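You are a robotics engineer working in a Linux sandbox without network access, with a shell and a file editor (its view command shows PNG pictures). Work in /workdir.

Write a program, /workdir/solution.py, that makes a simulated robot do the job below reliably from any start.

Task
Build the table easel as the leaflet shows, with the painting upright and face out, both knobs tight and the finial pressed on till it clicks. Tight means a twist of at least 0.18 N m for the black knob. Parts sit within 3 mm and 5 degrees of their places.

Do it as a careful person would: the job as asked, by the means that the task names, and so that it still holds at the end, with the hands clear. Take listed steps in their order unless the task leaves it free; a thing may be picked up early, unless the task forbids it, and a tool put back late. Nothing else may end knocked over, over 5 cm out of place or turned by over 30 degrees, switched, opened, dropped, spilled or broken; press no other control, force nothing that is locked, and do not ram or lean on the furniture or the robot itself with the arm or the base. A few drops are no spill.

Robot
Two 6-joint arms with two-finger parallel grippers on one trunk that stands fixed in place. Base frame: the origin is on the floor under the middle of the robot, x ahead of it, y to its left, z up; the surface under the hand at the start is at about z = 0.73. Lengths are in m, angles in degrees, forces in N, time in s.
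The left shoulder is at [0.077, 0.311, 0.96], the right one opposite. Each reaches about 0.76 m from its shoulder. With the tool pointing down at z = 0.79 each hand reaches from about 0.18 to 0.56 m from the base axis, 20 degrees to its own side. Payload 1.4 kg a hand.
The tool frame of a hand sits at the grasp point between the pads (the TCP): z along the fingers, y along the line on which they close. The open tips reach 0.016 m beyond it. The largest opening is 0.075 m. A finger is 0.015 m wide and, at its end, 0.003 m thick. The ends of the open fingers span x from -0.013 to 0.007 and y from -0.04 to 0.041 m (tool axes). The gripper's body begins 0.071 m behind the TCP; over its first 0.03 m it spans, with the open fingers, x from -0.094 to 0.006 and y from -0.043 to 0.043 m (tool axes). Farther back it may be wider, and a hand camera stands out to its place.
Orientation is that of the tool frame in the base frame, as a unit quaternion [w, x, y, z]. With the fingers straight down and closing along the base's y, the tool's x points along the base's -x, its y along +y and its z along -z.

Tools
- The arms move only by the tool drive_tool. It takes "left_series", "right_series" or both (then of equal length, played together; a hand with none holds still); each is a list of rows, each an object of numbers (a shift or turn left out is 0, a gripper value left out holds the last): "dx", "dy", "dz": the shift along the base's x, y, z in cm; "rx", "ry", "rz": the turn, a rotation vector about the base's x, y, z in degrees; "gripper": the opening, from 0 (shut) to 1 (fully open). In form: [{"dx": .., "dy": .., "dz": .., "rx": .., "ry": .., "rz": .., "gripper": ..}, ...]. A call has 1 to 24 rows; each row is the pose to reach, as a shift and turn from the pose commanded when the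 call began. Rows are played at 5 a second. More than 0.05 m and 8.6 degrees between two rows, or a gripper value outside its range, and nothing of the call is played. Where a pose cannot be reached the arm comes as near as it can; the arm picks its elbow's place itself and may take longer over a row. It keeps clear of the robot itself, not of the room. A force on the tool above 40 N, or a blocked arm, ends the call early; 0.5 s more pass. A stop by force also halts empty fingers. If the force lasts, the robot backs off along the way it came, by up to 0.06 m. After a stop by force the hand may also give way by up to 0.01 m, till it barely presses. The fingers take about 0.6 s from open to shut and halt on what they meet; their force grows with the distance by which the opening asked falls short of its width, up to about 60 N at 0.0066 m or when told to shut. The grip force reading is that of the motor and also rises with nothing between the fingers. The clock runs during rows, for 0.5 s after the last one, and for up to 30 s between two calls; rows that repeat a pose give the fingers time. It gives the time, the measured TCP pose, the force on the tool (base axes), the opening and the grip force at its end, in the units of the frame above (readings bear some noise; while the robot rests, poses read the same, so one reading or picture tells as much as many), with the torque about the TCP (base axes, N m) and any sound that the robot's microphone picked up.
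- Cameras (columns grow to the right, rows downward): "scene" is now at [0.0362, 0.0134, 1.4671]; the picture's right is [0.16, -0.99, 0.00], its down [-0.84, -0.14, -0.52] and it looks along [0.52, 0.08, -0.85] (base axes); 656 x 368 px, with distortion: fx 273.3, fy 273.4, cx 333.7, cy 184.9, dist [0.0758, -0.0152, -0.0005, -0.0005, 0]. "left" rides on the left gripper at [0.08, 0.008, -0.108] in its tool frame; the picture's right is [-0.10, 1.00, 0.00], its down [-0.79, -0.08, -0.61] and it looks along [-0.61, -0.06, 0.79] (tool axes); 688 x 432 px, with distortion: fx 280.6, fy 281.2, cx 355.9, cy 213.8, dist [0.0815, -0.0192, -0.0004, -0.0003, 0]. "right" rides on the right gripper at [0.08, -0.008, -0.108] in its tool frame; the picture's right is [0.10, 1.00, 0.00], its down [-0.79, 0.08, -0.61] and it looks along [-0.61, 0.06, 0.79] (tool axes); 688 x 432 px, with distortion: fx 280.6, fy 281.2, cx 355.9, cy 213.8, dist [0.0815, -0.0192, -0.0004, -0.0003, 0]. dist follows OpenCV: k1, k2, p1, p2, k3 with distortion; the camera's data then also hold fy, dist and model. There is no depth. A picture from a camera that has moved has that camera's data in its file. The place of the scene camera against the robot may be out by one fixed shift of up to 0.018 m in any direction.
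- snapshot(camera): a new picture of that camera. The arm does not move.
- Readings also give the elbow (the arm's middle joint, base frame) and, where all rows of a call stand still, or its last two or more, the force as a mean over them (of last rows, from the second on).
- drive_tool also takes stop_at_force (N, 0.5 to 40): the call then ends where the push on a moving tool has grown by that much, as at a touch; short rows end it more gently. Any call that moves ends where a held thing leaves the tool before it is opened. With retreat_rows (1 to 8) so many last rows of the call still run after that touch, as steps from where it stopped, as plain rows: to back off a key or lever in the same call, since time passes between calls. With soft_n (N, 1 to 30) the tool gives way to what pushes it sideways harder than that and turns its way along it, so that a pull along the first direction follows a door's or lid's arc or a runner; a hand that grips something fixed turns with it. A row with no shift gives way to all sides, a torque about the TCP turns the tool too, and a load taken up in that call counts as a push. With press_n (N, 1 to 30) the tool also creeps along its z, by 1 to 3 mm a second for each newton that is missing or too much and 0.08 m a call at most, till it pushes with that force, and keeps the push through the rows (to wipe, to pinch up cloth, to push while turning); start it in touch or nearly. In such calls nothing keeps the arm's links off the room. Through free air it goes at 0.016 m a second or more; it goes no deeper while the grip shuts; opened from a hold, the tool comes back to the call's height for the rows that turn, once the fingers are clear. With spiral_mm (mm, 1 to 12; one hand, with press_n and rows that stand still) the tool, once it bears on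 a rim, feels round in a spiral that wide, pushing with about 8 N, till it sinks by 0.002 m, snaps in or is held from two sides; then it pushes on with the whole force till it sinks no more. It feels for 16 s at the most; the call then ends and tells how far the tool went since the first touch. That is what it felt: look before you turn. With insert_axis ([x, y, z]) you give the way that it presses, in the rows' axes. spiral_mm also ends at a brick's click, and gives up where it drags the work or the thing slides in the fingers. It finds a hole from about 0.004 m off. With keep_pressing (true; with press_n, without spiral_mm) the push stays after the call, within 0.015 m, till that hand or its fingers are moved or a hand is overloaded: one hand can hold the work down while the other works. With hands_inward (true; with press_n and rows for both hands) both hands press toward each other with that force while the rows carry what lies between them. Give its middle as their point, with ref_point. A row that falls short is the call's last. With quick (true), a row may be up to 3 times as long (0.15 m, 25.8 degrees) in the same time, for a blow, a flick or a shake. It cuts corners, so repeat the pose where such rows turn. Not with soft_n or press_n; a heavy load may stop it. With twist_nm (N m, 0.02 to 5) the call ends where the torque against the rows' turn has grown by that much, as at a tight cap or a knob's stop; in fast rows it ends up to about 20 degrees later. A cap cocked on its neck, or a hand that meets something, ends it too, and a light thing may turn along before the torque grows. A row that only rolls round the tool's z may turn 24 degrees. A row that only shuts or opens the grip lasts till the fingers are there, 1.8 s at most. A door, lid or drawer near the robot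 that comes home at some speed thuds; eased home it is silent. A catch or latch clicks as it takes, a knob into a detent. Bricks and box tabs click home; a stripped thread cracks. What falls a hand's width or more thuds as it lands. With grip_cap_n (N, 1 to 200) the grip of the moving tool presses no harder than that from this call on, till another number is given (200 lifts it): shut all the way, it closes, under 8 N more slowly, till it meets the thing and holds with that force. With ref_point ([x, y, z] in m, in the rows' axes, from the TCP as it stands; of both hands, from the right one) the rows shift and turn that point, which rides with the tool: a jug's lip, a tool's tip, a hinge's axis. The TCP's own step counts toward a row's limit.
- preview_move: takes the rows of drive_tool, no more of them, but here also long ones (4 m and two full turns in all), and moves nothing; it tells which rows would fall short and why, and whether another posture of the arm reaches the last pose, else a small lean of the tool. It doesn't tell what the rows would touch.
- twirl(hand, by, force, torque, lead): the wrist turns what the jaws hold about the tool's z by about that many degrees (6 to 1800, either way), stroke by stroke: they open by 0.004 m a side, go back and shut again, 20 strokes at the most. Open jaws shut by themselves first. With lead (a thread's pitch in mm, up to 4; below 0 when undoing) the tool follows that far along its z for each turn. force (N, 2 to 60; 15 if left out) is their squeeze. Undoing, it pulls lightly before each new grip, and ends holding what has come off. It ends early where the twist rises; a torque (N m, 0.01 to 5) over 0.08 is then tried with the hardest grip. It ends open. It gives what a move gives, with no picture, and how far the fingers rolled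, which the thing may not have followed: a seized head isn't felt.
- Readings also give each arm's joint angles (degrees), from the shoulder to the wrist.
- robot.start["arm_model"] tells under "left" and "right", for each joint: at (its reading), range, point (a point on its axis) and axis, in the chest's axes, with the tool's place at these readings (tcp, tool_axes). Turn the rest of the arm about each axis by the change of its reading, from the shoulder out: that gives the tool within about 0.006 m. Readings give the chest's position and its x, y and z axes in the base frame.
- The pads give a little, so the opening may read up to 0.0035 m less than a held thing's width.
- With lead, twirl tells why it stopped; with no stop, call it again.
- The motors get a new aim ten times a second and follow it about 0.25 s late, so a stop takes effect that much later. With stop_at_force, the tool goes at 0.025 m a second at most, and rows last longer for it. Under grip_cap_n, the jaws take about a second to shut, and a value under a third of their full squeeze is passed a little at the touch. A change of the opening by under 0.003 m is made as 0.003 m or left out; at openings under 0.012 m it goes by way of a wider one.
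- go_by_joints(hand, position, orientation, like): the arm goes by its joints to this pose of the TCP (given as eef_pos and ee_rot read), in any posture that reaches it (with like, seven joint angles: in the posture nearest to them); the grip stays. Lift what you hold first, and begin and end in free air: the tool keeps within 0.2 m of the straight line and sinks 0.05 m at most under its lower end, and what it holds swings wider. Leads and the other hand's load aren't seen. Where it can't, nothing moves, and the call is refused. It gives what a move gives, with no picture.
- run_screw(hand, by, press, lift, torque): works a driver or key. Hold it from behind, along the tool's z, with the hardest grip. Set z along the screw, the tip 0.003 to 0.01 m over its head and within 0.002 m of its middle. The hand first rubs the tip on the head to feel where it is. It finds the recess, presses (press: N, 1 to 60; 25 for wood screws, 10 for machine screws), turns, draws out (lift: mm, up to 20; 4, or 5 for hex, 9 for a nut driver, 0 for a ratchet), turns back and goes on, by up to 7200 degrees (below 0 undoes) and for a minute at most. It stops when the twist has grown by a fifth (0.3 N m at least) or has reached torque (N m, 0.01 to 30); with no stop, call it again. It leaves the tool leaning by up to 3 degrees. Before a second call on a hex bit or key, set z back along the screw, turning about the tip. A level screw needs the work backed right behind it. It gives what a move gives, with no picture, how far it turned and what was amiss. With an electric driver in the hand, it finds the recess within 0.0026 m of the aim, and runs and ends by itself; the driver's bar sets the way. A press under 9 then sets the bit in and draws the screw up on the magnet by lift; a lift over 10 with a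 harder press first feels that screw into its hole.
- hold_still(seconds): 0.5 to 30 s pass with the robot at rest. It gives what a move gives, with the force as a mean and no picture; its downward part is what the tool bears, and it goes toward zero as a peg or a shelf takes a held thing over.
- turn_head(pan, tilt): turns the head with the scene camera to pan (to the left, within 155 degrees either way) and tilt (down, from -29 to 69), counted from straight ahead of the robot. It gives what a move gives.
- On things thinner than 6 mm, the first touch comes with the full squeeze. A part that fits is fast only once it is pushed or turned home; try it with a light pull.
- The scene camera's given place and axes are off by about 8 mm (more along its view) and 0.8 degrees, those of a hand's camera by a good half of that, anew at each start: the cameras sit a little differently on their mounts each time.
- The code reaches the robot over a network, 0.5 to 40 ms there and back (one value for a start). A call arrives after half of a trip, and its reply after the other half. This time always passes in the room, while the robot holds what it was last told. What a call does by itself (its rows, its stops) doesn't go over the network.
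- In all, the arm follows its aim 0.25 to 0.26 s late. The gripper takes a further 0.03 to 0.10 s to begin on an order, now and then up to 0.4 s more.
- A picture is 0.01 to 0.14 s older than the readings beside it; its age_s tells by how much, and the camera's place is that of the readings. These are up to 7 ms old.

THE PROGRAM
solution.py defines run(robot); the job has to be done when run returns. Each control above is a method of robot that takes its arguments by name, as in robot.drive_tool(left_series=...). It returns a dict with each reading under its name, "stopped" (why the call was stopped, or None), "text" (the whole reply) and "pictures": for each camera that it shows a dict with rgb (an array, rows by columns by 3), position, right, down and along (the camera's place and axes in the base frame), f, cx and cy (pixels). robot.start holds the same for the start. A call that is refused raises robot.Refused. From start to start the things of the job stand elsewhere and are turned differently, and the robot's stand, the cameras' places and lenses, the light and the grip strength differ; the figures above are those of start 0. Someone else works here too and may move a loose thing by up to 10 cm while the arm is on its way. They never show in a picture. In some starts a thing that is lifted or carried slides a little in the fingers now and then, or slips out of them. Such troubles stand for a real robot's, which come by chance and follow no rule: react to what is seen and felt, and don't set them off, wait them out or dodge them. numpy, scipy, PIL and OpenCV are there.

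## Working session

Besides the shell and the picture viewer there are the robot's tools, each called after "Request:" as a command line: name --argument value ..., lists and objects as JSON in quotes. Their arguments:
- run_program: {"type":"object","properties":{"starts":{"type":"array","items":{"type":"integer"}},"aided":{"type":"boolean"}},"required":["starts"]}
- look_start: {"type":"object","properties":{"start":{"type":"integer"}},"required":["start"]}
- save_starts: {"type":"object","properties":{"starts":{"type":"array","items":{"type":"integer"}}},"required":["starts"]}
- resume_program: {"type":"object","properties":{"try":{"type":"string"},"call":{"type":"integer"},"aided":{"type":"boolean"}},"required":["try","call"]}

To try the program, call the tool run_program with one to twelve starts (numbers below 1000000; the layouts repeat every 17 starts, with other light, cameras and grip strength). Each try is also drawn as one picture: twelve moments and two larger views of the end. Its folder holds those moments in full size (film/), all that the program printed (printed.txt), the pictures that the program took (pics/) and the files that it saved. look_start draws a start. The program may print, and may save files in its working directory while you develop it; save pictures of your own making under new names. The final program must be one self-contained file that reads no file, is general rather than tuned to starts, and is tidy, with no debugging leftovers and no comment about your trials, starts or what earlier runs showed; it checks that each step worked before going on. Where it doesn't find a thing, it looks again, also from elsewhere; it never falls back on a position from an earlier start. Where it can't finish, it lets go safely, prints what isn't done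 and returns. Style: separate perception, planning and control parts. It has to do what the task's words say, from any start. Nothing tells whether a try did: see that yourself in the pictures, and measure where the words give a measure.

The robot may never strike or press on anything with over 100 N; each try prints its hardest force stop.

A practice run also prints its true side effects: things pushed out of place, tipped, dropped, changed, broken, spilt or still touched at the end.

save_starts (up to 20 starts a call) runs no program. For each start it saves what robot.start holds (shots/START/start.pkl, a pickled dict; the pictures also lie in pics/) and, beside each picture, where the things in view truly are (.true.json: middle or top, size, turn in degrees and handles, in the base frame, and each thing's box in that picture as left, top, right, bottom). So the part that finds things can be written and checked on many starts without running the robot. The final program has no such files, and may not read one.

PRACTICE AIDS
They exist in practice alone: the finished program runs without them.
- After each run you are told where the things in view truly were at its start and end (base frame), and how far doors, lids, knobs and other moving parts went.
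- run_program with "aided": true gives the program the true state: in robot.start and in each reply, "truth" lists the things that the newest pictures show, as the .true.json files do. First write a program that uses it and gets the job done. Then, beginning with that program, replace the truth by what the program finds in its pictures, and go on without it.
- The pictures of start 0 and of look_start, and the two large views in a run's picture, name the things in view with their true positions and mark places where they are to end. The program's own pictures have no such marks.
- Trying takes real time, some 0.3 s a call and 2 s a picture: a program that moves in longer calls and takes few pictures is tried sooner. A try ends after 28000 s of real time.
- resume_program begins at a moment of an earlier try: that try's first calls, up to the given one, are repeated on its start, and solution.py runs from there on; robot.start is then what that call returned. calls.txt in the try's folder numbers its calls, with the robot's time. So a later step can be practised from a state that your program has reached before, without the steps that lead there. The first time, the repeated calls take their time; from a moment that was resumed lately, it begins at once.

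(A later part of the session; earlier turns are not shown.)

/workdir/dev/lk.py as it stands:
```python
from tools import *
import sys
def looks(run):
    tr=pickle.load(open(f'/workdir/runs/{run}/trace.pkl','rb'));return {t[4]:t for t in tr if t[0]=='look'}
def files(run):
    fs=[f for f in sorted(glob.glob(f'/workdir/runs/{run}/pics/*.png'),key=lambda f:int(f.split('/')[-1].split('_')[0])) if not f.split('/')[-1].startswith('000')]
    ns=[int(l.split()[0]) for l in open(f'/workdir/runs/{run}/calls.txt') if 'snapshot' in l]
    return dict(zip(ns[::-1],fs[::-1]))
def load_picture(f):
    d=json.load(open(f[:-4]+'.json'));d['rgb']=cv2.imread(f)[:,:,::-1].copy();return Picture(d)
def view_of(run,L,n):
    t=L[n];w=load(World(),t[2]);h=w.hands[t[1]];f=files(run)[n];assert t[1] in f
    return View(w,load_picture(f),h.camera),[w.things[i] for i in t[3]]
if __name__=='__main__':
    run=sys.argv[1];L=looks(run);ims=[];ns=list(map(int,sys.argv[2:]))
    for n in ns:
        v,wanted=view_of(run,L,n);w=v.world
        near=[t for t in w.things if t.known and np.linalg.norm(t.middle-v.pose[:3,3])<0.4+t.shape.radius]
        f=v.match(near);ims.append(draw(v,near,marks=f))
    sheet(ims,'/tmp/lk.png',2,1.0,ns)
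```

```bash
cd /workdir && ls runs/026_start1 | grep -v "^cp"; sed -n 1,30p runs/026_start1/log.txt | cut -c1-330 | grep -v overview; grep -n "STEP right upright" -A200 runs/026_start1/log.txt | cut -c1-220 | grep -v "overview\|FINAL" | head -60
```

```text
calls.txt
film
film.png
log.txt
pics
printed.txt
solution.py
trace.pkl
   5.8   find base ([0.52, 0.035], 79, 0.6)
   5.8   find board ([0.535, -0.238], 180, 0.76)
   5.8   find tray ([0.536, 0.327], 94, 0.53)
  11.1   look left #6 3 bad: ['tray'] []
  15.5   look left #8 2 bad: ['tray'] []
  20.1   look left #10 2 bad: [] []
  22.8   look left #12 1 bad: [] []
  32.4   look left #15 1 bad: [] []
  43.5   look right #19 1 bad: [] []
  46.6   look right #21 2 bad: [] []
  49.9   look right #23 3 bad: [] []
  56.8   find upright 535,286 0.78/5; mast 533,342 0.74/5; upright 509,229 0.70/5; rail 523,404 0.72/5; ledge 589,513 0.70/5; upright 532,341 0.67/5; mast 535,284 0.66/5; mast 540,231 0.64/4; painting 523,-311 0.64/5; mast 483,338 0.62/5; rail 581,516 0.63/5; upright 486,337 0.60/5; holder 621,-142 0.66/4; rail 493,341 0.58/4; p
  56.8   find painting 523,-311 0.64/4; holder 621,-141 0.66/4; peg 423,-112 0.66/5; knob 475,-228 0.68/6; peg 424,-162 0.62/6; collar 385,-252 0.66/6; peg 643,-143 0.58/4; peg 624,-161 0.58/4; finial 356,-394 0.59/5; collar 508,-150 0.63/4; finial 604,-145 0.53/4; knob 373,642 0.55/0; knob 361,656 0.50/0;
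  56.8   find peg 424,-163 0.63/6; finial 356,-394 0.59/5; knob 576,-356 0.61/1; knob 566,-360 0.60/1; knob 360,650 0.56/0; knob 452,701 0.55/1;
  56.8   find finial 355,-394 0.59/5; knob 565,-360 0.60/1; knob 453,692 0.58/1; finial 209,719 0.51/1;
  80.0   look left #28 2 bad: [] []
  84.0   look left #30 5 bad: [] []
  87.1   look left #32 4 bad: [] []
158: 311.4 STEP right upright
159- 311.4  route upright 4.5 left other hand [ -0.   7. 109.] [ 0.   -0.99 -0.13] [-1.  0. -0.] [ 0.67 -0.07  1.  ]
160- 322.7   look left #153 4 bad: ['board'] [('upright', 0.81, '[-1.2 0.6 -0.3|0.2 0.1 -0.2]')]
161- 324.7   look left #155 4 bad: [] [('upright', 0.8, '[0.5 -1.2 0.9|0.0 -0.0 0.0]')]
162- 328.4   reach [-0.9 -0.4 -0.2|0.1 -0.1 0.1]
163- 329.3   grip 0.0215 0.022 51.9
164- 331.4   look left #160 4 bad: [] [('upright', 0.75, '[-0.1 -0.3 0.0|-0.3 0.1 -0.0]')]
165- 331.4  route upright 4.1 left other hand [ -0.   7. 108.] [ 0.   -0.99 -0.14] [-1. -0. -0.] [ 0.67 -0.07  1.  ]
166- 339.2   look left #163 3 bad: [] [('upright', 0.76, '[-0.1 -0.2 -0.1|-0.0 0.0 -0.0]')]
167- 344.9   look right #165 4 bad: ['upright'] [('upright', 0.0, '[5.2 1.6 -0.0|0.2 -0.6 -0.0]')]
168- 344.9 SETBACK the upright is not where it was
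169: 344.9 STEP right upright
170- 344.9  route upright 4.1 left other hand [ -0.   7. 108.] [ 0.   -0.99 -0.14] [-1. -0. -0.] [ 0.67 -0.07  1.  ]
171- 351.4   look left #168 3 bad: [] [('upright', 0.76, '[0.0 -0.1 -0.4|0.1 -0.0 0.1]')]
172- 357.4   look right #170 4 bad: ['upright'] [('upright', 0.0, '[0.3 -0.4 0.3|-0.0 0.0 0.1]')]
173- 357.4 SETBACK the upright is not where it was
174: 357.4 STEP right upright
175- 357.4  route upright 4.1 left other hand [  0.   7. 108.] [-0.   -0.99 -0.13] [-1.  0. -0.] [ 0.67 -0.07  1.  ]
176- 365.8   look left #173 3 bad: [] [('upright', 0.75, '[-0.2 0.5 1.5|0.6 0.1 0.0]')]
177- 372.4   look right #175 4 bad: [] [('upright', 0.53, '[-1.5 1.3 3.1|-1.3 -0.1 -0.1]')]
178- 374.3   look right #177 4 bad: [] [('upright', 0.57, '[0.0 -0.2 0.4|-0.0 -0.0 0.2]')]
179- 378.0   reach [1.1 -0.0 -0.7|-0.1 -0.1 -0.3]
180- 378.9   grip 0.0211 0.022 52.1
181- 382.2   look right #183 4 bad: [] [('upright', 0.53, '[-2.4 0.5 -0.4|0.2 1.0 0.0]')]
182- 382.2  route upright 0.6 right goal [  0.   5. 140.] [ 0.02  0.38 -0.93] [ 1.   -0.    0.02] [0.23 0.03 0.75]
183- 382.2 CHECKPOINT 183 holding right upright
184- 396.6 SETBACK the right arm did not get where it was sent
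185: 396.6 STEP right upright
186- 396.6  route upright 0.6 right goal [  0.   5. 140.] [ 0.02  0.38 -0.93] [ 1.   -0.    0.02] [0.23 0.03 0.75]
187- 396.6 CHECKPOINT 187 holding right upright
188- 398.9 SETBACK the right arm did not get where it was sent
189: 398.9 STEP right upright
190- 398.9  route upright 0.6 right goal [  0.   5. 140.] [ 0.02  0.38 -0.93] [ 1.   -0.    0.02] [0.23 0.03 0.75]
191- 398.9 CHECKPOINT 189 holding right upright
192- 401.2 SETBACK the right arm did not get where it was sent
193: 401.2 STEP right upright
194- 401.2  route upright 0.6 right goal [  0.   5. 140.] [ 0.02  0.38 -0.93] [ 1.   -0.    0.02] [0.23 0.03 0.75]
195- 401.2 CHECKPOINT 191 holding right upright
196- 403.5 SETBACK the right arm did not get where it was sent
197- 411.3 CHECKPOINT 195 end
```

```bash
cd /workdir/dev && python lk.py 026_start1 163 165 175 183; sed -n 30,36p ../runs/026_start1/log.txt | cut -c1-250; grep -n "STEP mast" -A45 ../runs/026_start1/log.txt | cut -c1-200 | grep -v "seen\|move to\|outlook" | head -24
```

```text
  87.1   look left #32 4 bad: [] []
  94.0   overview right 0.130
  96.3   look right #36 3 bad: [] []
  96.3   overview right 0.091
 101.8   look right #38 2 bad: [] []
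 101.8   overview right 0.070
 109.8   look right #41 2 bad: [] []
68: 154.2 STEP mast
69- 154.2  route mast 1.0 left goal [ -0.   7. 102.] [ 0. -1.  0.] [ 1. -0. -0.] [0.3  0.03 0.75]
70- 158.8   look left #60 6 bad: [] [('mast', 0.94, '[0.2 0.1 0.9|-0.1 -0.2 0.0]')]
71- 160.9   look left #62 6 bad: [] [('mast', 0.9, '[-0.1 -0.4 0.3|0.0 -0.1 -0.1]')]
72- 164.5   reach [0.7 -1.0 0.9|0.0 0.3 0.1]
73- 165.4   grip 0.0252 0.026000000000000002 52.3
74- 167.5   look left #67 6 bad: [] [('mast', 0.84, '[-0.0 -0.3 -0.0|0.0 0.0 0.0]')]
75- 167.5  route mast 0.5 left goal [ -0.   6. 101.] [-0. -1. -0.] [ 1. -0.  0.] [0.3  0.03 0.75]
76- 167.5 CHECKPOINT 67 holding mast
80- 181.0   look right #72 5 bad: [] [('mast', 0.89, '[0.3 -1.9 0.3|-0.2 -0.2 -0.1]'), ('base', 0.91, '[0.2 -1.5 1.1|-0.2 -0.3 -0.1]')]
83- 188.1   look right #75 5 bad: ['tray'] [('mast', 0.88, '[-0.3 -0.2 -0.8|0.2 -0.1 -0.1]'), ('base', 0.81, '[-0.1 0.2 -0.2|0.1 0.1 0.0]')]
87- 192.0   look right #78 5 bad: ['tray'] [('mast', 0.82, '[0.4 -0.1 -0.1|0.1 -0.2 -0.1]'), ('base', 0.83, '[0.3 -0.1 -0.0|0.1 -0.1 -0.0]')]
90- 194.2   look left #80 3 bad: [] [('mast', 0.74, '[-0.1 0.3 0.4|-0.0 0.1 -0.1]'), ('base', 0.81, '[0.2 0.3 0.4|-0.0 -0.1 -0.0]')]
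91- 194.2   look right #81 5 bad: ['tray'] [('mast', 0.86, '[0.1 0.0 -0.0|0.1 -0.1 -0.1]'), ('base', 0.82, '[-0.0 -0.0 0.0|0.0 -0.0 -0.0]')]
94- 203.0   look right #84 3 bad: [] [('mast', 0.88, '[0.6 -0.5 -0.1|-0.2 -0.2 -0.0]'), ('base', 0.93, '[0.5 -0.1 -0.0|0.0 -0.2 0.1]')]
96- 206.7   look left #87 2 bad: [] [('mast', 0.91, '[0.7 0.5 0.5|-0.3 -0.0 0.0]')]
97- 206.7   look right #88 3 bad: [] [('mast', 0.87, '[0.3 -0.3 -1.0|0.0 -0.1 -0.1]')]
98- 206.7   placed [0.7 -0.1 -0.5|-0.4 -0.1 -0.0]
99- 206.7 CHECKPOINT 88 mast
100- 206.7 STEP left upright
101- 206.7  route upright 0.9 left goal [ -0.   7. 102.] [ 0. -1.  0.] [ 1. -0. -0.] [0.37 0.03 0.75]
102- 218.5   look left #92 5 bad: [] [('upright', 0.94, '[0.9 0.1 0.2|0.2 0.0 -0.1]')]
103- 220.5   look left #94 5 bad: [] [('upright', 0.91, '[-0.1 -0.4 0.7|-0.1 -0.0 -0.2]')]
104- 224.3   reach [0.7 -0.5 0.2|0.0 0.0 -0.1]
```

View /tmp/lk.png

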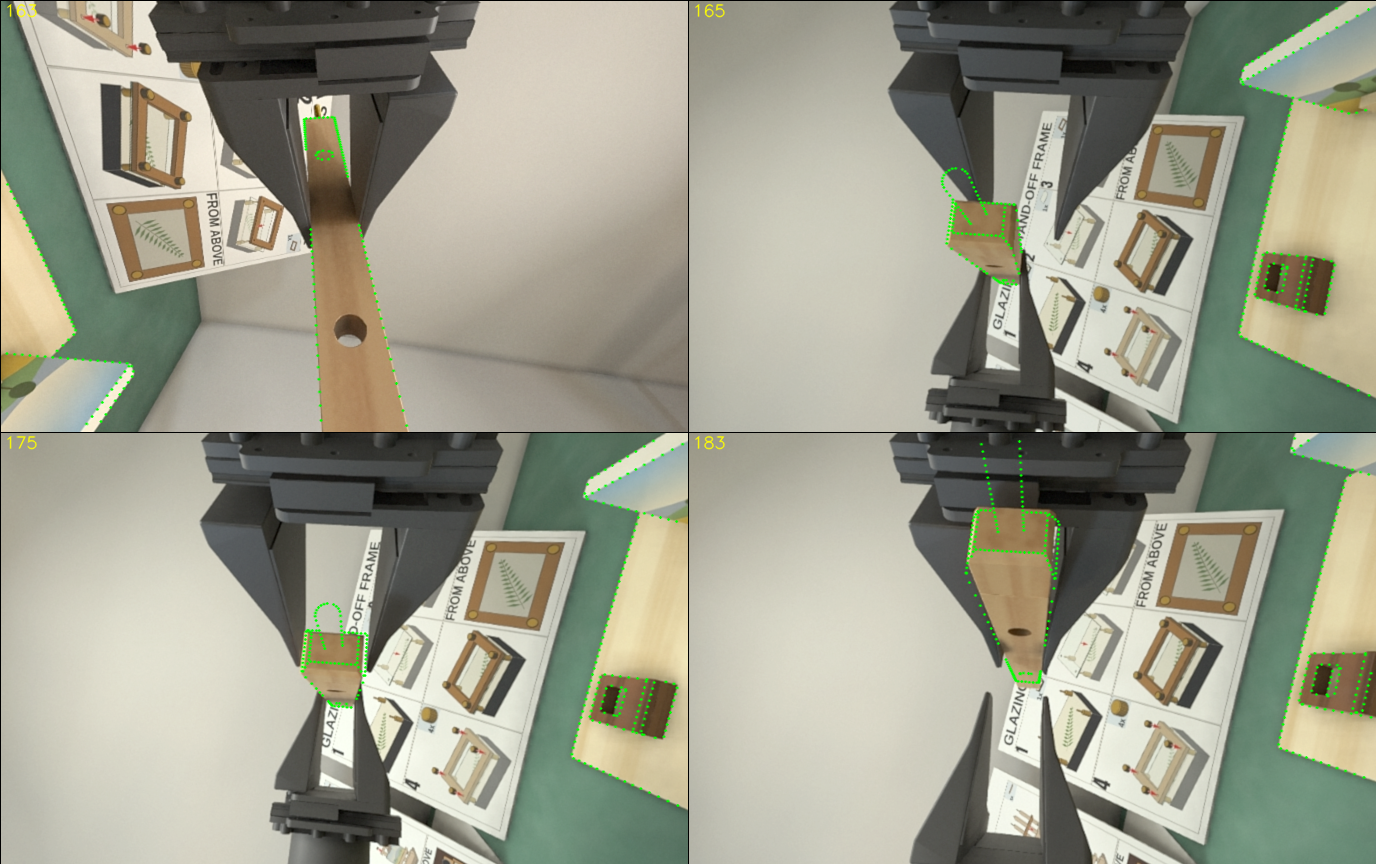

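```bash
cd /workdir && sed -n 1,30p runs/026_start4/log.txt | cut -c1-150 | grep -v "overview\|find [a-z]* [0-9]"; grep -n "site\|STEP\|route\|SETBACK\|put down" runs/026_start4/log.txt | cut -c1-140 | grep -v "goal" | head -40;  grep -n "STEP right knob" -B14 -A75 runs/026_start4/log.txt | cut -c1-210 | grep -v "outlook\|FINAL" | head -90
```

```text
   5.8   find base ([0.49, -0.021], -74, 0.66)
   5.8   find board ([0.546, -0.296], 90, 0.74)
   5.8   find tray ([0.543, 0.301], -96, 0.55)
   9.3   look left #6 1 bad: ['tray'] []
  13.5   look left #8 1 bad: [] []
  16.3   look left #10 1 bad: [] []
  20.4   look left #12 2 bad: [] []
  25.0   look left #14 1 bad: [] []
  31.5   look right #17 2 bad: [] []
  39.1   look right #20 2 bad: [] []
  42.4   look right #22 2 bad: [] []
  50.6   look right #25 1 bad: [] []
  75.0   look left #29 3 bad: [] []
  86.1   look right #33 4 bad: [] []
35:  91.0 STEP base
36:  91.0   site [ 0.3  -0.09] 168 31.5
52:  91.0   site [ 0.38 -0.03] 180 31.5
68:  91.0   site [ 0.34 -0.03] 168 31.6
84:  91.0   site [0.42 0.  ] 180 31.7
100:  91.0  route base 2.0 left table [-7.  6. 37.] [ 0.71 -0.12 -0.7 ] [-0.    0.98 -0.17] [ 0.33 -0.05  0.73]
107: 138.7  route base 1.7 left table [-6.  6. 37.] [ 0.71 -0.12 -0.69] [ 0.    0.99 -0.17] [ 0.31 -0.06  0.73]
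109: 146.4   put down [0.1 0.2 0.1|0.4 -0.1 0.0]
119: 175.7   put down [0.3 0.3 3.2|0.6 -0.7 -0.0]
122: 179.0 STEP mast
160: 233.6 STEP left upright
190: 282.9 STEP right upright
237: 345.4 STEP left peg
313: 472.2 STEP right peg
352: 539.9 STEP ledge
353: 539.9  route ledge 8.5 left other hand [-26.  -8.  13.] [ 0.5   0.   -0.87] [-0.  1. -0.] [0.26 0.1  1.03]
359: 562.3  route ledge 7.4 left other hand [-26.  -8.  13.] [ 0.5  -0.   -0.86] [0. 1. 0.] [0.26 0.1  1.03]
366: 587.3  route ledge 3.6 right other hand [19. -8.  3.] [-0.71  0.    0.7 ] [-0. -1.  0.] [0.43 0.14 0.86]
394: 647.7 STEP painting
430: 697.5 STEP holder
431: 697.5  route holder 5.8 right other hand [  0. -15.  -4.] [0.   0.71 0.71] [ 1. -0.  0.] [0.4  0.09 1.12]
437: 718.7  route holder 4.2 right other hand [  0. -16.  -3.] [0.   0.7  0.71] [ 1. -0. -0.] [0.4  0.09 1.12]
464: 772.3 STEP rail
492: 816.1 STEP left collar
520: 856.9 STEP right collar
550: 902.1 STEP left knob
635:1165.9 STEP right knob
694:1289.4 SETBACK the left arm did not get where it was sent
695:1289.4 STEP right knob
714:1321.5 SETBACK the left arm did not get where it was sent
715:1321.5 STEP right knob
756:1390.2 SETBACK the right arm was stopped: out of reach, approached as far as the arm can: row 2 (row 2: joint 4 at its end (1 is at the 
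757:1390.2 STEP right knob
784:1440.5 SETBACK the left arm did not get where it was sent
785:1440.5 STEP right knob
802:1469.3 SETBACK the left arm did not get where it was sent
803:1469.3 STEP right knob
868:1593.4 SETBACK the fingers slid off the right knob
621-1134.3   stroke -135 [-1.2 0.0 -0.5|0.0 0.3 0.3] T 0.15 0.0264
622-1139.4   stroke 134 [0.5 1.0 0.3|0.0 0.0 -0.2] T -0.08 0.0405
623-1139.4   look right #561 10 bad: [] [('knob', 0.86, '[1.3 0.0 0.3|-0.2 -0.1 -0.0]'), ('upright', 0.96, '[1.4 -0.3 0.3|-0.1 -0.1 -0.1]')]
624-1139.4   seen height 1.5 off [[0.0, 0.5, -0.0]] rot [-0.3 -0.3  0.2] sd 0.62 F [-15.6, -1.5, -5.6] base [419.   1.] -179
625-1154.3   stroke -135 [16.9 24.4 -3.2|3.7 -2.7 3.6] T 0.55 0.0264
626-1156.0   stroke -2 [16.6 24.2 -3.6|3.7 -2.2 3.7] T 0.53 0.0264
627-1159.5   look right #567 8 bad: ['rail', 'mast', 'holder', 'painting', 'knob', 'upright', 'upright'] [('knob', 0.0, '[0.6 -0.6 0.5|-0.0 0.1 0.0]')]
628-1159.5   look right #568 9 bad: ['rail', 'mast', 'holder', 'painting', 'knob', 'upright', 'upright', 'collar'] [('knob', 0.0, '[-0.1 0.0 -0.2|0.0 -0.0 0.0]'), ('upright', 0.0, '[0.0 0.0 -0.2|0.0 -0.0 0.0]')
629-1159.5   seen height 1.1 off [[0.0, 0.5, -0.0]] rot [-0.3 -0.3  0.2] sd 0.69 F [-0.4, -2.5, -5.6] base [418.   1.] -179
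631-1165.9   look left #570 6 bad: ['rail', 'painting', 'knob', 'upright', 'holder', 'tray'] [('knob', 0.0, '[0.0 0.0 0.0|0.0 0.0 -0.0]'), ('upright', 0.0, '[0.0 0.0 0.0|-0.0 0.0 0.0]')]
632-1165.9   seen height 1.1 off [[0.0, 0.5, -0.0]] rot [-0.3 -0.3  0.2] sd 0.69 F [-0.2, -1.3, -5.3] base [418.   1.] -179
634-1165.9 CHECKPOINT 570 left knob
635:1165.9 STEP right knob
636-1165.9  route knob 2.8 right goal [-3.  3. 17.] [ 0.27 -0.27 -0.92] [ 0.71  0.71 -0.  ] [ 0.35 -0.04  0.98]
637-1176.5   look right #573 7 bad: ['base', 'upright', 'ledge', 'mast'] [('knob', 0.77, '[1.3 -0.3 0.3|-0.2 -0.3 0.2]')]
638-1179.0   look right #575 7 bad: ['base', 'upright', 'ledge', 'mast'] [('knob', 0.75, '[0.7 -0.4 0.3|-0.3 -0.3 -0.0]')]
639-1183.1   reach [2.1 0.9 -1.4|-0.4 0.4 -0.1]
640-1186.8   reach [0.6 -1.3 0.0|0.1 0.0 -0.2]
641-1187.7   grip 0.0267 0.028 51.8
642-1189.8   look right #582 6 bad: ['base', 'upright', 'ledge'] [('knob', 0.81, '[0.2 -0.2 -0.1|-0.9 -0.9 -0.0]')]
643-1189.8  route knob 1.6 right goal [-4.  4. 17.] [ 0.26 -0.26 -0.93] [ 0.71  0.71 -0.  ] [ 0.35 -0.04  0.98]
644-1189.8 CHECKPOINT 582 holding right knob
645-1199.0   move to 20.0: height 20.6 off [[0.4, 0.2, 0.0]] rot [ 0.   0.1 -0.2] sd 7.54 F [10.5, 3.6, 4.7] base [417.   1.] -179
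646-1199.0   look right #586 7 bad: ['rail', 'mast', 'tray', 'upright', 'collar', 'holder'] [('knob', 0.81, '[0.1 -0.0 -0.0|-0.5 -0.3 0.0]'), ('upright', 0.0, '[0.1 -0.1 -0.0|0.0 -0.0 0.0]')]
647-1199.0   seen height 20.6 off [[0.4, 0.2, 0.0]] rot [-0.5 -0.3 -0.1] sd 7.52 F [10.5, 3.6, 4.7] base [417.   1.] -179
649-1204.1   look left #588 12 bad: ['rail', 'painting', 'base', 'holder', 'ledge', 'mast', 'collar', 'upright'] [('knob', 0.84, '[-0.2 -0.4 1.8|-2.5 -3.3 0.4]'), ('upright', 0.0, '[-1.0 -8.9 -2.9|-0.4 -0.9 1.5
650-1204.1   seen height 25.2 off [[5.4, 6.6, -0.0]] rot [-2.8 -2.6 -1.3] sd 8.65 F [10.1, 4.0, 4.0] base [421.   9.] -178
652-1212.6   look left #591 6 bad: ['rail', 'upright', 'mast', 'painting', 'collar'] [('knob', 0.91, '[-1.0 1.6 -1.1|0.4 -0.1 0.2]'), ('upright', 0.0, '[0.1 -0.7 -0.7|-0.1 0.0 0.1]')]
653-1212.6   seen height 24.7 off [[4.4, 8.5, -0.0]] rot [-2.2 -2.6 -1.2] sd 7.92 F [9.8, 3.1, 4.2] base [420.   9.] -178
655-1215.9   look left #593 6 bad: ['rail', 'painting', 'upright', 'mast', 'collar'] [('knob', 0.79, '[0.4 -0.8 0.3|-0.3 0.4 -0.2]'), ('upright', 0.0, '[0.8 -0.1 0.1|0.2 0.1 0.0]')]
656-1215.9   seen height 24.9 off [[3.3, 8.5, -0.0]] rot [-2.7 -2.4 -1.4] sd 7.79 F [9.8, 4.9, 5.3] base [419.  10.] -178
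657-1218.7   move to 14.0: height 12.2 off [[0.4, 1.5, -0.0]] rot [ 0.3 -0.4 -0.1] sd 7.66 F [0.6, -1.1, 2.4] base [419.  10.] -178
658-1220.4   move to 4.0: height 3.9 off [[0.4, -0.5, 0.0]] rot [ 0.2 -0.3  0.1] sd 7.66 F [9.5, 3.4, 4.6] base [419.  10.] -178
659-1220.4   look right #596 6 bad: ['rail', 'mast', 'holder', 'tray', 'upright'] [('knob', 0.8, '[-0.8 0.5 -1.9|0.2 0.5 -0.2]'), ('upright', 0.0, '[0.4 -1.0 -0.3|0.0 -0.0 -0.0]')]
660-1220.4   look left #597 5 bad: ['painting', 'rail', 'upright', 'mast'] [('knob', 0.81, '[-0.1 -0.3 0.1|-0.4 -0.1 0.1]'), ('upright', 0.0, '[1.3 -0.8 -0.0|0.0 -0.0 0.0]')]
661-1220.4   seen height 2.4 off [[-2.1, 1.6, -0.0]] rot [-0.   0.1  0.1] sd 7.37 F [9.5, 3.4, 4.6] base [417.  12.] -178
663-1230.0   stroke -157 [-1.7 0.1 -2.5|-0.1 0.6 0.1] T 0.11 0.0267
664-1230.0   look right #600 9 bad: ['rail', 'painting', 'holder', 'tray', 'base', 'ledge', 'upright'] [('knob', 0.9, '[0.0 -0.1 -0.1|0.3 0.1 -0.0]'), ('upright', 0.0, '[0.6 0.2 0.0|0.1 0.1 0.0]')]
665-1230.0   look left #601 7 bad: ['painting', 'rail', 'mast', 'upright', 'collar', 'holder'] [('knob', 0.85, '[0.3 -0.5 0.6|-0.6 -0.1 -0.0]'), ('upright', 0.0, '[2.4 -1.5 0.1|0.1 0.0 -0.0]')]
666-1230.0   seen height 2.3 off [[-2.3, 3.1, -0.0]] rot [   1.7   -0.6 -157.5] sd 7.37 F [-6.8, -7.7, -5.5] base [413.  15.] -178
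668-1239.0   stroke 157 [0.1 0.7 0.6|0.1 0.0 -0.1] T -0.09 0.0267
669-1240.9   move to 20.0: height 19.5 off [[0.0, 0.2, -0.0]] rot [0.  0.3 0.2] sd 7.52 F [-9.2, -3.1, -5.4] base [413.  15.] -178
670-1242.7   move to 14.0: height 14.3 off [[-0.1, 1.3, -0.0]] rot [ 0.1  0.1 -0.1] sd 7.51 F [0.5, 0.2, 3.3] base [413.  15.] -178
671-1244.6   move to 4.0: height 3.9 off [[0.5, -0.3, 0.0]] rot [-0.1 -0.1 -0.2] sd 7.54 F [4.5, 1.5, 3.4] base [413.  15.] -178
672-1244.6   look right #607 6 bad: ['rail', 'mast', 'holder', 'tray', 'upright'] [('knob', 0.84, '[0.0 0.0 -0.0|0.2 0.1 -0.0]'), ('upright', 0.0, '[0.4 -0.1 -0.0|0.0 -0.0 0.0]')]
673-1244.6   look left #608 7 bad: ['rail', 'painting', 'mast', 'upright', 'holder', 'collar'] [('knob', 0.76, '[-0.1 -0.3 0.6|-0.3 -0.1 -0.0]'), ('upright', 0.0, '[0.8 -0.3 0.1|0.0 -0.0 -0.0]')]
674-1244.6   seen height 4.3 off [[-0.7, -0.2, -0.0]] rot [-0.2 -0.1 -0.3] sd 7.46 F [4.5, 1.5, 3.4] base [412.  15.] -178
676-1254.3   stroke -157 [-1.5 0.0 -2.4|-0.2 0.6 0.4] T 0.10 0.0267
677-1254.3   look right #611 9 bad: ['rail', 'painting', 'tray', 'holder', 'base', 'ledge', 'upright'] [('knob', 0.89, '[-0.0 -0.1 -0.1|0.1 0.1 0.0]'), ('upright', 0.0, '[2.6 -2.0 -0.2|0.0 0.1 0.0]')]
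678-1254.3   look left #612 7 bad: ['rail', 'painting', 'mast', 'upright', 'holder', 'collar'] [('knob', 0.94, '[-0.2 0.0 0.1|-1.3 -0.3 -0.0]'), ('upright', 0.0, '[0.7 -0.3 -0.1|0.1 0.0 -0.0]')]
679-1254.3   seen height 2.3 off [[-2.0, 3.3, -0.0]] rot [   1.2    0.8 -157.1] sd 7.40 F [-6.5, -8.3, -5.5] base [408.  18.] -178
681-1263.3   stroke 157 [-0.1 1.0 0.5|0.2 -0.2 -0.1] T -0.02 0.0267
682-1265.3   move to 20.0: height 19.8 off [[-0.1, 0.6, -0.0]] rot [ 0.1  0.1 -0.1] sd 7.54 F [-7.5, -4.2, -5.3] base [408.  18.] -178
683-1267.0   move to 14.0: height 17.6 off [[-0.4, -0.8, 0.0]] rot [-0.2  0.3  0. ] sd 7.52 F [6.8, 2.5, 5.0] base [408.  18.] -178
684-1269.0   move to 4.0: height 2.0 off [[-0.1, 1.2, -0.0]] rot [ 0.2 -0.2 -0.2] sd 7.54 F [7.7, 3.4, 5.0] base [408.  18.] -178
685-1269.0   look right #618 7 bad: ['rail', 'mast', 'holder', 'tray', 'upright', 'ledge'] [('knob', 0.84, '[0.1 0.1 -0.1|0.1 0.0 0.0]'), ('upright', 0.0, '[0.4 -0.1 -0.0|0.0 -0.0 -0.0]')]
686-1269.0   look left #619 7 bad: ['rail', 'painting', 'mast', 'upright', 'holder', 'collar'] [('knob', 0.82, '[1.1 -0.7 -0.2|1.8 -1.6 -0.0]'), ('upright', 0.0, '[0.3 -0.1 0.1|0.0 -0.1 -0.0]')]
687-1269.0   seen height 1.6 off [[0.6, 0.8, -0.0]] rot [ 2.2 -1.7 -0.2] sd 7.61 F [7.7, 3.4, 5.0] base [408.  18.] -178
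689-1279.1   stroke -157 [-0.1 0.0 -2.6|-0.2 0.2 0.2] T 0.10 0.0267
690-1279.1   look right #622 9 bad: ['rail', 'painting', 'tray', 'holder', 'base', 'ledge', 'upright'] [('knob', 0.92, '[-0.2 -0.3 -0.0|-0.1 0.2 -0.3]'), ('upright', 0.0, '[1.0 -0.7 0.2|0.1 0.1 0.0]')]
691-1279.1   look left #623 7 bad: ['rail', 'painting', 'mast', 'upright', 'holder', 'collar'] [('knob', 0.85, '[-0.8 1.1 0.5|-0.4 0.4 -0.4]'), ('upright', 0.0, '[0.2 -0.2 -0.1|0.0 -0.1 -0.0]')]
692-1279.1   seen height 2.2 off [[-0.3, 0.8, -0.0]] rot [   1.9   -0.2 -158. ] sd 7.52 F [-3.1, -4.2, -2.8] base [406.  19.] -178
694-1289.4 SETBACK the left arm did not get where it was sent
695:1289.4 STEP right knob
696-1289.4  route knob 1.6 right goal [-2.  3. 17.] [ 0.12 -0.27 -0.96] [ 0.86  0.51 -0.03] [ 0.34 -0.03  0.98]
697-1289.4 CHECKPOINT 626 holding right knob
698-1298.5   move to 20.0: height 21.0 off [[0.4, -1.0, 0.0]] rot [-0.3  0.2  0.2] sd 7.61 F [8.8, 4.2, 5.4] base [406.  19.] -178
699-1298.5   look right #630 7 bad: ['rail', 'mast', 'tray', 'collar', 'upright', 'holder'] [('knob', 0.89, '[0.0 -0.1 -0.0|-0.1 -0.0 -0.1]'), ('upright', 0.0, '[0.3 -0.3 -0.1|-0.0 -0.0 -0.0]')]
700-1298.5   look left #631 12 bad: ['rail', 'holder', 'mast', 'base', 'painting', 'collar', 'ledge', 'knob', 'upright', 'upright'] [('knob', 0.86, '[2.9 -1.8 -0.7|-1.7 -0.2 -0.2]'), ('upright', 0.0, '[1.0 0.5 
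701-1298.5   seen height 21.6 off [[1.8, -2.2, 0.0]] rot [-2.2 -0.1  0.3] sd 7.81 F [8.8, 4.2, 5.4] base [405.  20.] -178
703-1306.5   look left #633 10 bad: ['rail', 'painting', 'mast', 'knob', 'holder', 'ledge', 'upright', 'upright'] [('knob', 0.77, '[-0.8 2.0 -0.1|1.1 1.0 -0.6]'), ('upright', 0.0, '[-1.2 -0.8 -0.5|-0.2 0.4 0.1]
704-1306.5   seen height 21.9 off [[0.2, -0.5, 0.0]] rot [-1.   0.5 -0.5] sd 7.55 F [8.9, 4.1, 5.4] base [405.  20.] -178
706-1310.5   look left #635 10 bad: ['rail', 'painting', 'mast', 'ledge', 'knob', 'holder', 'base', 'upright', 'upright'] [('knob', 0.71, '[0.6 0.3 -0.4|-0.8 -0.5 0.1]'), ('upright', 0.0, '[0.7 -0.2 -0.2|-0.0 -
707-1310.5   seen height 21.8 off [[0.2, -0.3, 0.0]] rot [-1.8  0.  -0.3] sd 7.54 F [9.5, 4.1, 5.2] base [405.  20.] -178
709-1314.3   move to 14.0: height 13.4 off [[-0.6, 0.4, -0.0]] rot [ 0.  -0.1 -0.1] sd 7.51 F [-2.2, -3.3, 0.0] base [405.  20.] -178
710-1316.1   move to 4.0: height 2.7 off [[1.0, -0.2, 0.0]] rot [ 0.1 -0.3 -0. ] sd 7.60 F [8.6, 2.9, 4.3] base [405.  20.] -178
711-1316.1   look right #638 7 bad: ['mast', 'rail', 'holder', 'upright', 'ledge'] [('knob', 0.87, '[-0.8 0.4 -0.7|0.9 1.1 -0.6]'), ('upright', 0.0, '[-0.4 -0.3 0.0|-0.0 0.1 -0.0]')]
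712-1316.1   seen height 1.9 off [[0.3, 0.4, -0.0]] rot [ 1.   0.7 -0.6] sd 7.56 F [8.6, 2.9, 4.3] base [404.  21.] -178
714-1321.5 SETBACK the left arm did not get where it was sent
715:1321.5 STEP right knob
716-1321.5  route knob 1.6 right goal [-3.  3. 17.] [ 0.17 -0.24 -0.96] [ 0.78  0.63 -0.02] [ 0.34 -0.03  0.98]
717-1321.5 CHECKPOINT 640 holding right knob
718-1325.2   move to 20.0: height 20.5 off [[-0.2, -0.3, 0.0]] rot [0.  0.1 0. ] sd 7.56 F [9.8, 4.2, 4.2] base [404.  21.] -178
719-1325.2   look right #643 7 bad: ['rail', 'mast', 'tray', 'collar', 'upright', 'holder'] [('knob', 0.87, '[-0.3 -0.1 -0.1|0.1 0.2 -0.1]'), ('upright', 0.0, '[0.1 -0.1 -0.0|-0.0 0.0 0.0]')]
720-1325.2   look left #644 11 bad: ['painting', 'holder', 'base', 'rail', 'collar', 'ledge', 'tray', 'upright', 'upright'] [('knob', 0.87, '[-3.6 2.7 -1.9|0.6 2.2 -0.6]'), ('upright', 0.0, '[-11.9 -26.9 -5.3|-
721-1325.2   seen height 23.9 off [[-7.8, 28.7, -0.3]] rot [ 0.5  0.5 10.5] sd 4.36 F [9.8, 4.2, 4.2] base [414.  35.] 171
723-1331.2   move to 14.0: height 14.1 off [[-0.2, 0.0, -0.0]] rot [0.1 0.3 0.1] sd 4.31 F [-6.8, -7.2, -4.9] base [414.  35.] 171
724-1333.1   move to 4.0: height 4.8 off [[-0.2, 0.4, -0.0]] rot [ 0.  0. -0.] sd 4.30 F [4.9, 1.8, 4.2] base [414.  35.] 171
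725-1333.1   look right #647 8 bad: ['rail', 'mast', 'tray', 'upright', 'holder', 'ledge', 'collar'] [('knob', 0.62, '[1.7 -3.5 1.2|-1.6 -0.4 -0.7]'), ('upright', 0.0, '[0.3 0.5 0.1|0.0 -0.0 0.1]')]
726-1333.1   look left #648 11 bad: ['painting', 'base', 'holder', 'rail', 'ledge', 'tray', 'upright', 'collar', 'upright'] [('knob', 0.92, '[-0.1 -0.3 -0.3|-0.2 -0.5 -0.2]'), ('upright', 0.0, '[-0.4 -0.0 -0.0|
```

```bash
cd /workdir && grep -n "SETBACK" -B4 runs/026_start2/log.txt | cut -c1-170 | tail -12; cd dev; sed -n 1,110p src/b_shapes.py
```

```text
--
275- 527.2   look right #258 9 bad: [] [('peg', 0.75, '[-0.4 -0.0 -0.1|0.1 0.2 -0.3]')]
276- 529.3   look right #260 8 bad: ['tray'] [('peg', 0.73, '[-1.0 -0.2 0.1|0.1 -0.2 -0.2]')]
277- 533.1   reach [-0.8 -0.2 -0.8|0.1 -0.1 0.0]
278- 534.0   grip 0.0174 0.0097 55.0
279: 538.0 SETBACK the peg is not where it was
--
392- 746.8  route ledge 7.5 left other hand [41. -8. 19.] [ 0. -0. -1.] [ 0. -1.  0.] [ 0.54 -0.03  0.88]
393- 754.2   look left #380 10 bad: [] [('ledge', 0.88, '[-0.1 0.1 0.1|0.2 0.1 0.0]')]
394- 759.2   look right #382 5 bad: [] [('ledge', 0.83, '[0.1 0.1 0.6|-0.3 -0.3 0.1]')]
395- 761.2   look right #384 6 bad: ['ledge'] [('ledge', 0.0, '[-0.1 0.1 -0.3|0.1 0.0 0.0]')]
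396: 761.2 SETBACK the ledge is not where it was
# ======================================================================
# Shapes: the edges that a camera sees, and the convex solids that hide them
# ======================================================================

COLOURS = ("beech", "birch", "walnut", "brass", "black", "canvas", "sky", "field", "green top", "blue top")


def rectangle(width, depth, z, x=0.0, y=0.0):
    return np.array([[x + i * width / 2, y + j * depth / 2, z]
                     for i, j in ((1, -1), (1, 1), (-1, 1), (-1, -1))]) * MM


def circle(diameter, z, x=0.0, y=0.0, sides=24):
    a = np.arange(sides) * 2 * math.pi / sides
    r = diameter / 2 * (1 + (math.pi / sides) ** 2 / 3)
    return np.c_[x + r * np.cos(a), y + r * np.sin(a), np.full(sides, z)] * MM


def hull_planes(points):
    planes = ConvexHull(points).equations
    return planes[np.unique(planes.round(5), axis=0, return_index=True)[1]]


@dataclass(eq=False)
class Solid:
    """A convex piece: its corners, the planes that bound it, and those of its holes."""
    corners: np.ndarray
    planes: np.ndarray
    holes: list
    colour: str = None


class Shape:
    """A part's model. Its pieces are given as stacks of rings, in mm."""

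    def __init__(self):
        self.start, self.end = np.zeros((0, 3)), np.zeros((0, 3))
        self.face_a, self.face_b = np.zeros((0, 3)), np.zeros((0, 3))
        self.sharp, self.line = np.zeros(0, bool), np.zeros(0, int)
        self.trust = np.zeros(0)
        self.solids = []
        self.corners, self.middle, self.radius = np.zeros((0, 3)), np.zeros(3), 0.0
        self.skin, self.skin_normal = np.zeros((0, 3)), np.zeros((0, 3))
        self.skin_area, self.skin_colour = np.zeros(0), np.zeros(0, int)

    def _edges(self, start, end, face_a, face_b, sharp, trust, one_line):
        n = len(start)
        first = self.line.max() + 1 if len(self.line) else 0
        self.start, self.end = np.r_[self.start, start], np.r_[self.end, end]
        self.face_a = np.r_[self.face_a, np.broadcast_to(face_a, (n, 3))]
        self.face_b = np.r_[self.face_b, np.broadcast_to(face_b, (n, 3))]
        self.sharp = np.r_[self.sharp, np.broadcast_to(sharp, n)]
        self.trust = np.r_[self.trust, np.broadcast_to(trust, n)]
        self.line = np.r_[self.line, first + (np.arange(n) * 4 // n if one_line else np.arange(n))]

    @staticmethod
    def _sides(lower, upper):
        return unit(np.cross(np.roll(lower + upper, -1, 0) - lower - upper, upper - lower))

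    def _cover(self, points, colour, count=360):
        """Strews points of one colour evenly over a convex piece."""
        hull = ConvexHull(points)
        a, b, c = points[hull.simplices].transpose(1, 0, 2)
        area = np.cumsum(np.linalg.norm(np.cross(b - a, c - a), axis=1))
        k = np.arange(count)
        facet = np.searchsorted(area, (k + 0.5) / count * area[-1])
        u, v = np.sqrt(k * 0.7549 % 1)[:, None], (k * 0.5698 % 1)[:, None]
        self.skin = np.r_[self.skin, (1 - u) * a[facet] + u * (1 - v) * b[facet] + u * v * c[facet]]
        self.skin_normal = np.r_[self.skin_normal, hull.equations[facet, :3]]
        self.skin_area = np.r_[self.skin_area, np.full(count, hull.area / count)]
        self.skin_colour = np.r_[self.skin_colour, np.full(count, COLOURS.index(colour))]

    def paint(self, colour, low, high):
        """Gives the skin within a box (mm) another colour, or none."""
        inside = np.all((self.skin >= np.multiply(low, MM)) & (self.skin <= np.multiply(high, MM)), axis=1)
        self.skin_colour[inside] = COLOURS.index(colour) if colour else -1
        return self

    def body(self, rings, colour=None, at=np.eye(4), ends=(1, 1), trust=1.0):
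        """A convex piece; `ends` tells how far to trust its two end rims."""
        rings = [apply(at, r) for r in rings]
        is_round = len(rings[0]) > 4
        sides = [self._sides(a, b) for a, b in zip(rings, rings[1:])]
        for a, b, n in zip(rings, rings[1:], sides):
            self._edges(a, b, np.roll(n, 1, 0), n, not is_round, trust, is_round)
        faces = [-at[:3, 2]] + sides + [at[:3, 2]]
        rims = [ends[0]] + [1] * (len(rings) - 2) + [ends[1]]
        for ring, a, b, rim in zip(rings, faces, faces[1:], rims):
            if np.any(rim):
                crease = np.sum(a * b * np.ones_like(ring), axis=1) < math.cos(50 * DEG)
                self._edges(ring, np.roll(ring, -1, 0), a, b, crease, np.multiply(rim, trust), is_round)
        points = np.concatenate([r[::2] if is_round else r for r in rings])
        self.solids.append(Solid(points, hull_planes(points), [], colour))
        self.corners = np.r_[self.corners, points]
        self.middle = (self.corners.min(0) + self.corners.max(0)) / 2
        self.radius = np.linalg.norm(self.corners - self.middle, axis=1).max()
        if colour:
            self._cover(points, colour)
        return self

    def hole(self, lower, upper, at=np.eye(4), open_ends=(True, True)):
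        """A hole through the last piece."""
        lower, upper = apply(at, lower), apply(at, upper)
        wall = -self._sides(lower, upper)
        for ring, out, is_open in zip((lower, upper), (-at[:3, 2], at[:3, 2]), open_ends):
            if is_open:
                self._edges(ring, np.roll(ring, -1, 0), wall, out, True, 1.0, len(ring) > 4)
        every = 2 if len(lower) > 4 else 1
        planes = hull_planes(np.r_[lower[::every], upper[::every]])
        self.solids[-1].holes.append(planes)
```

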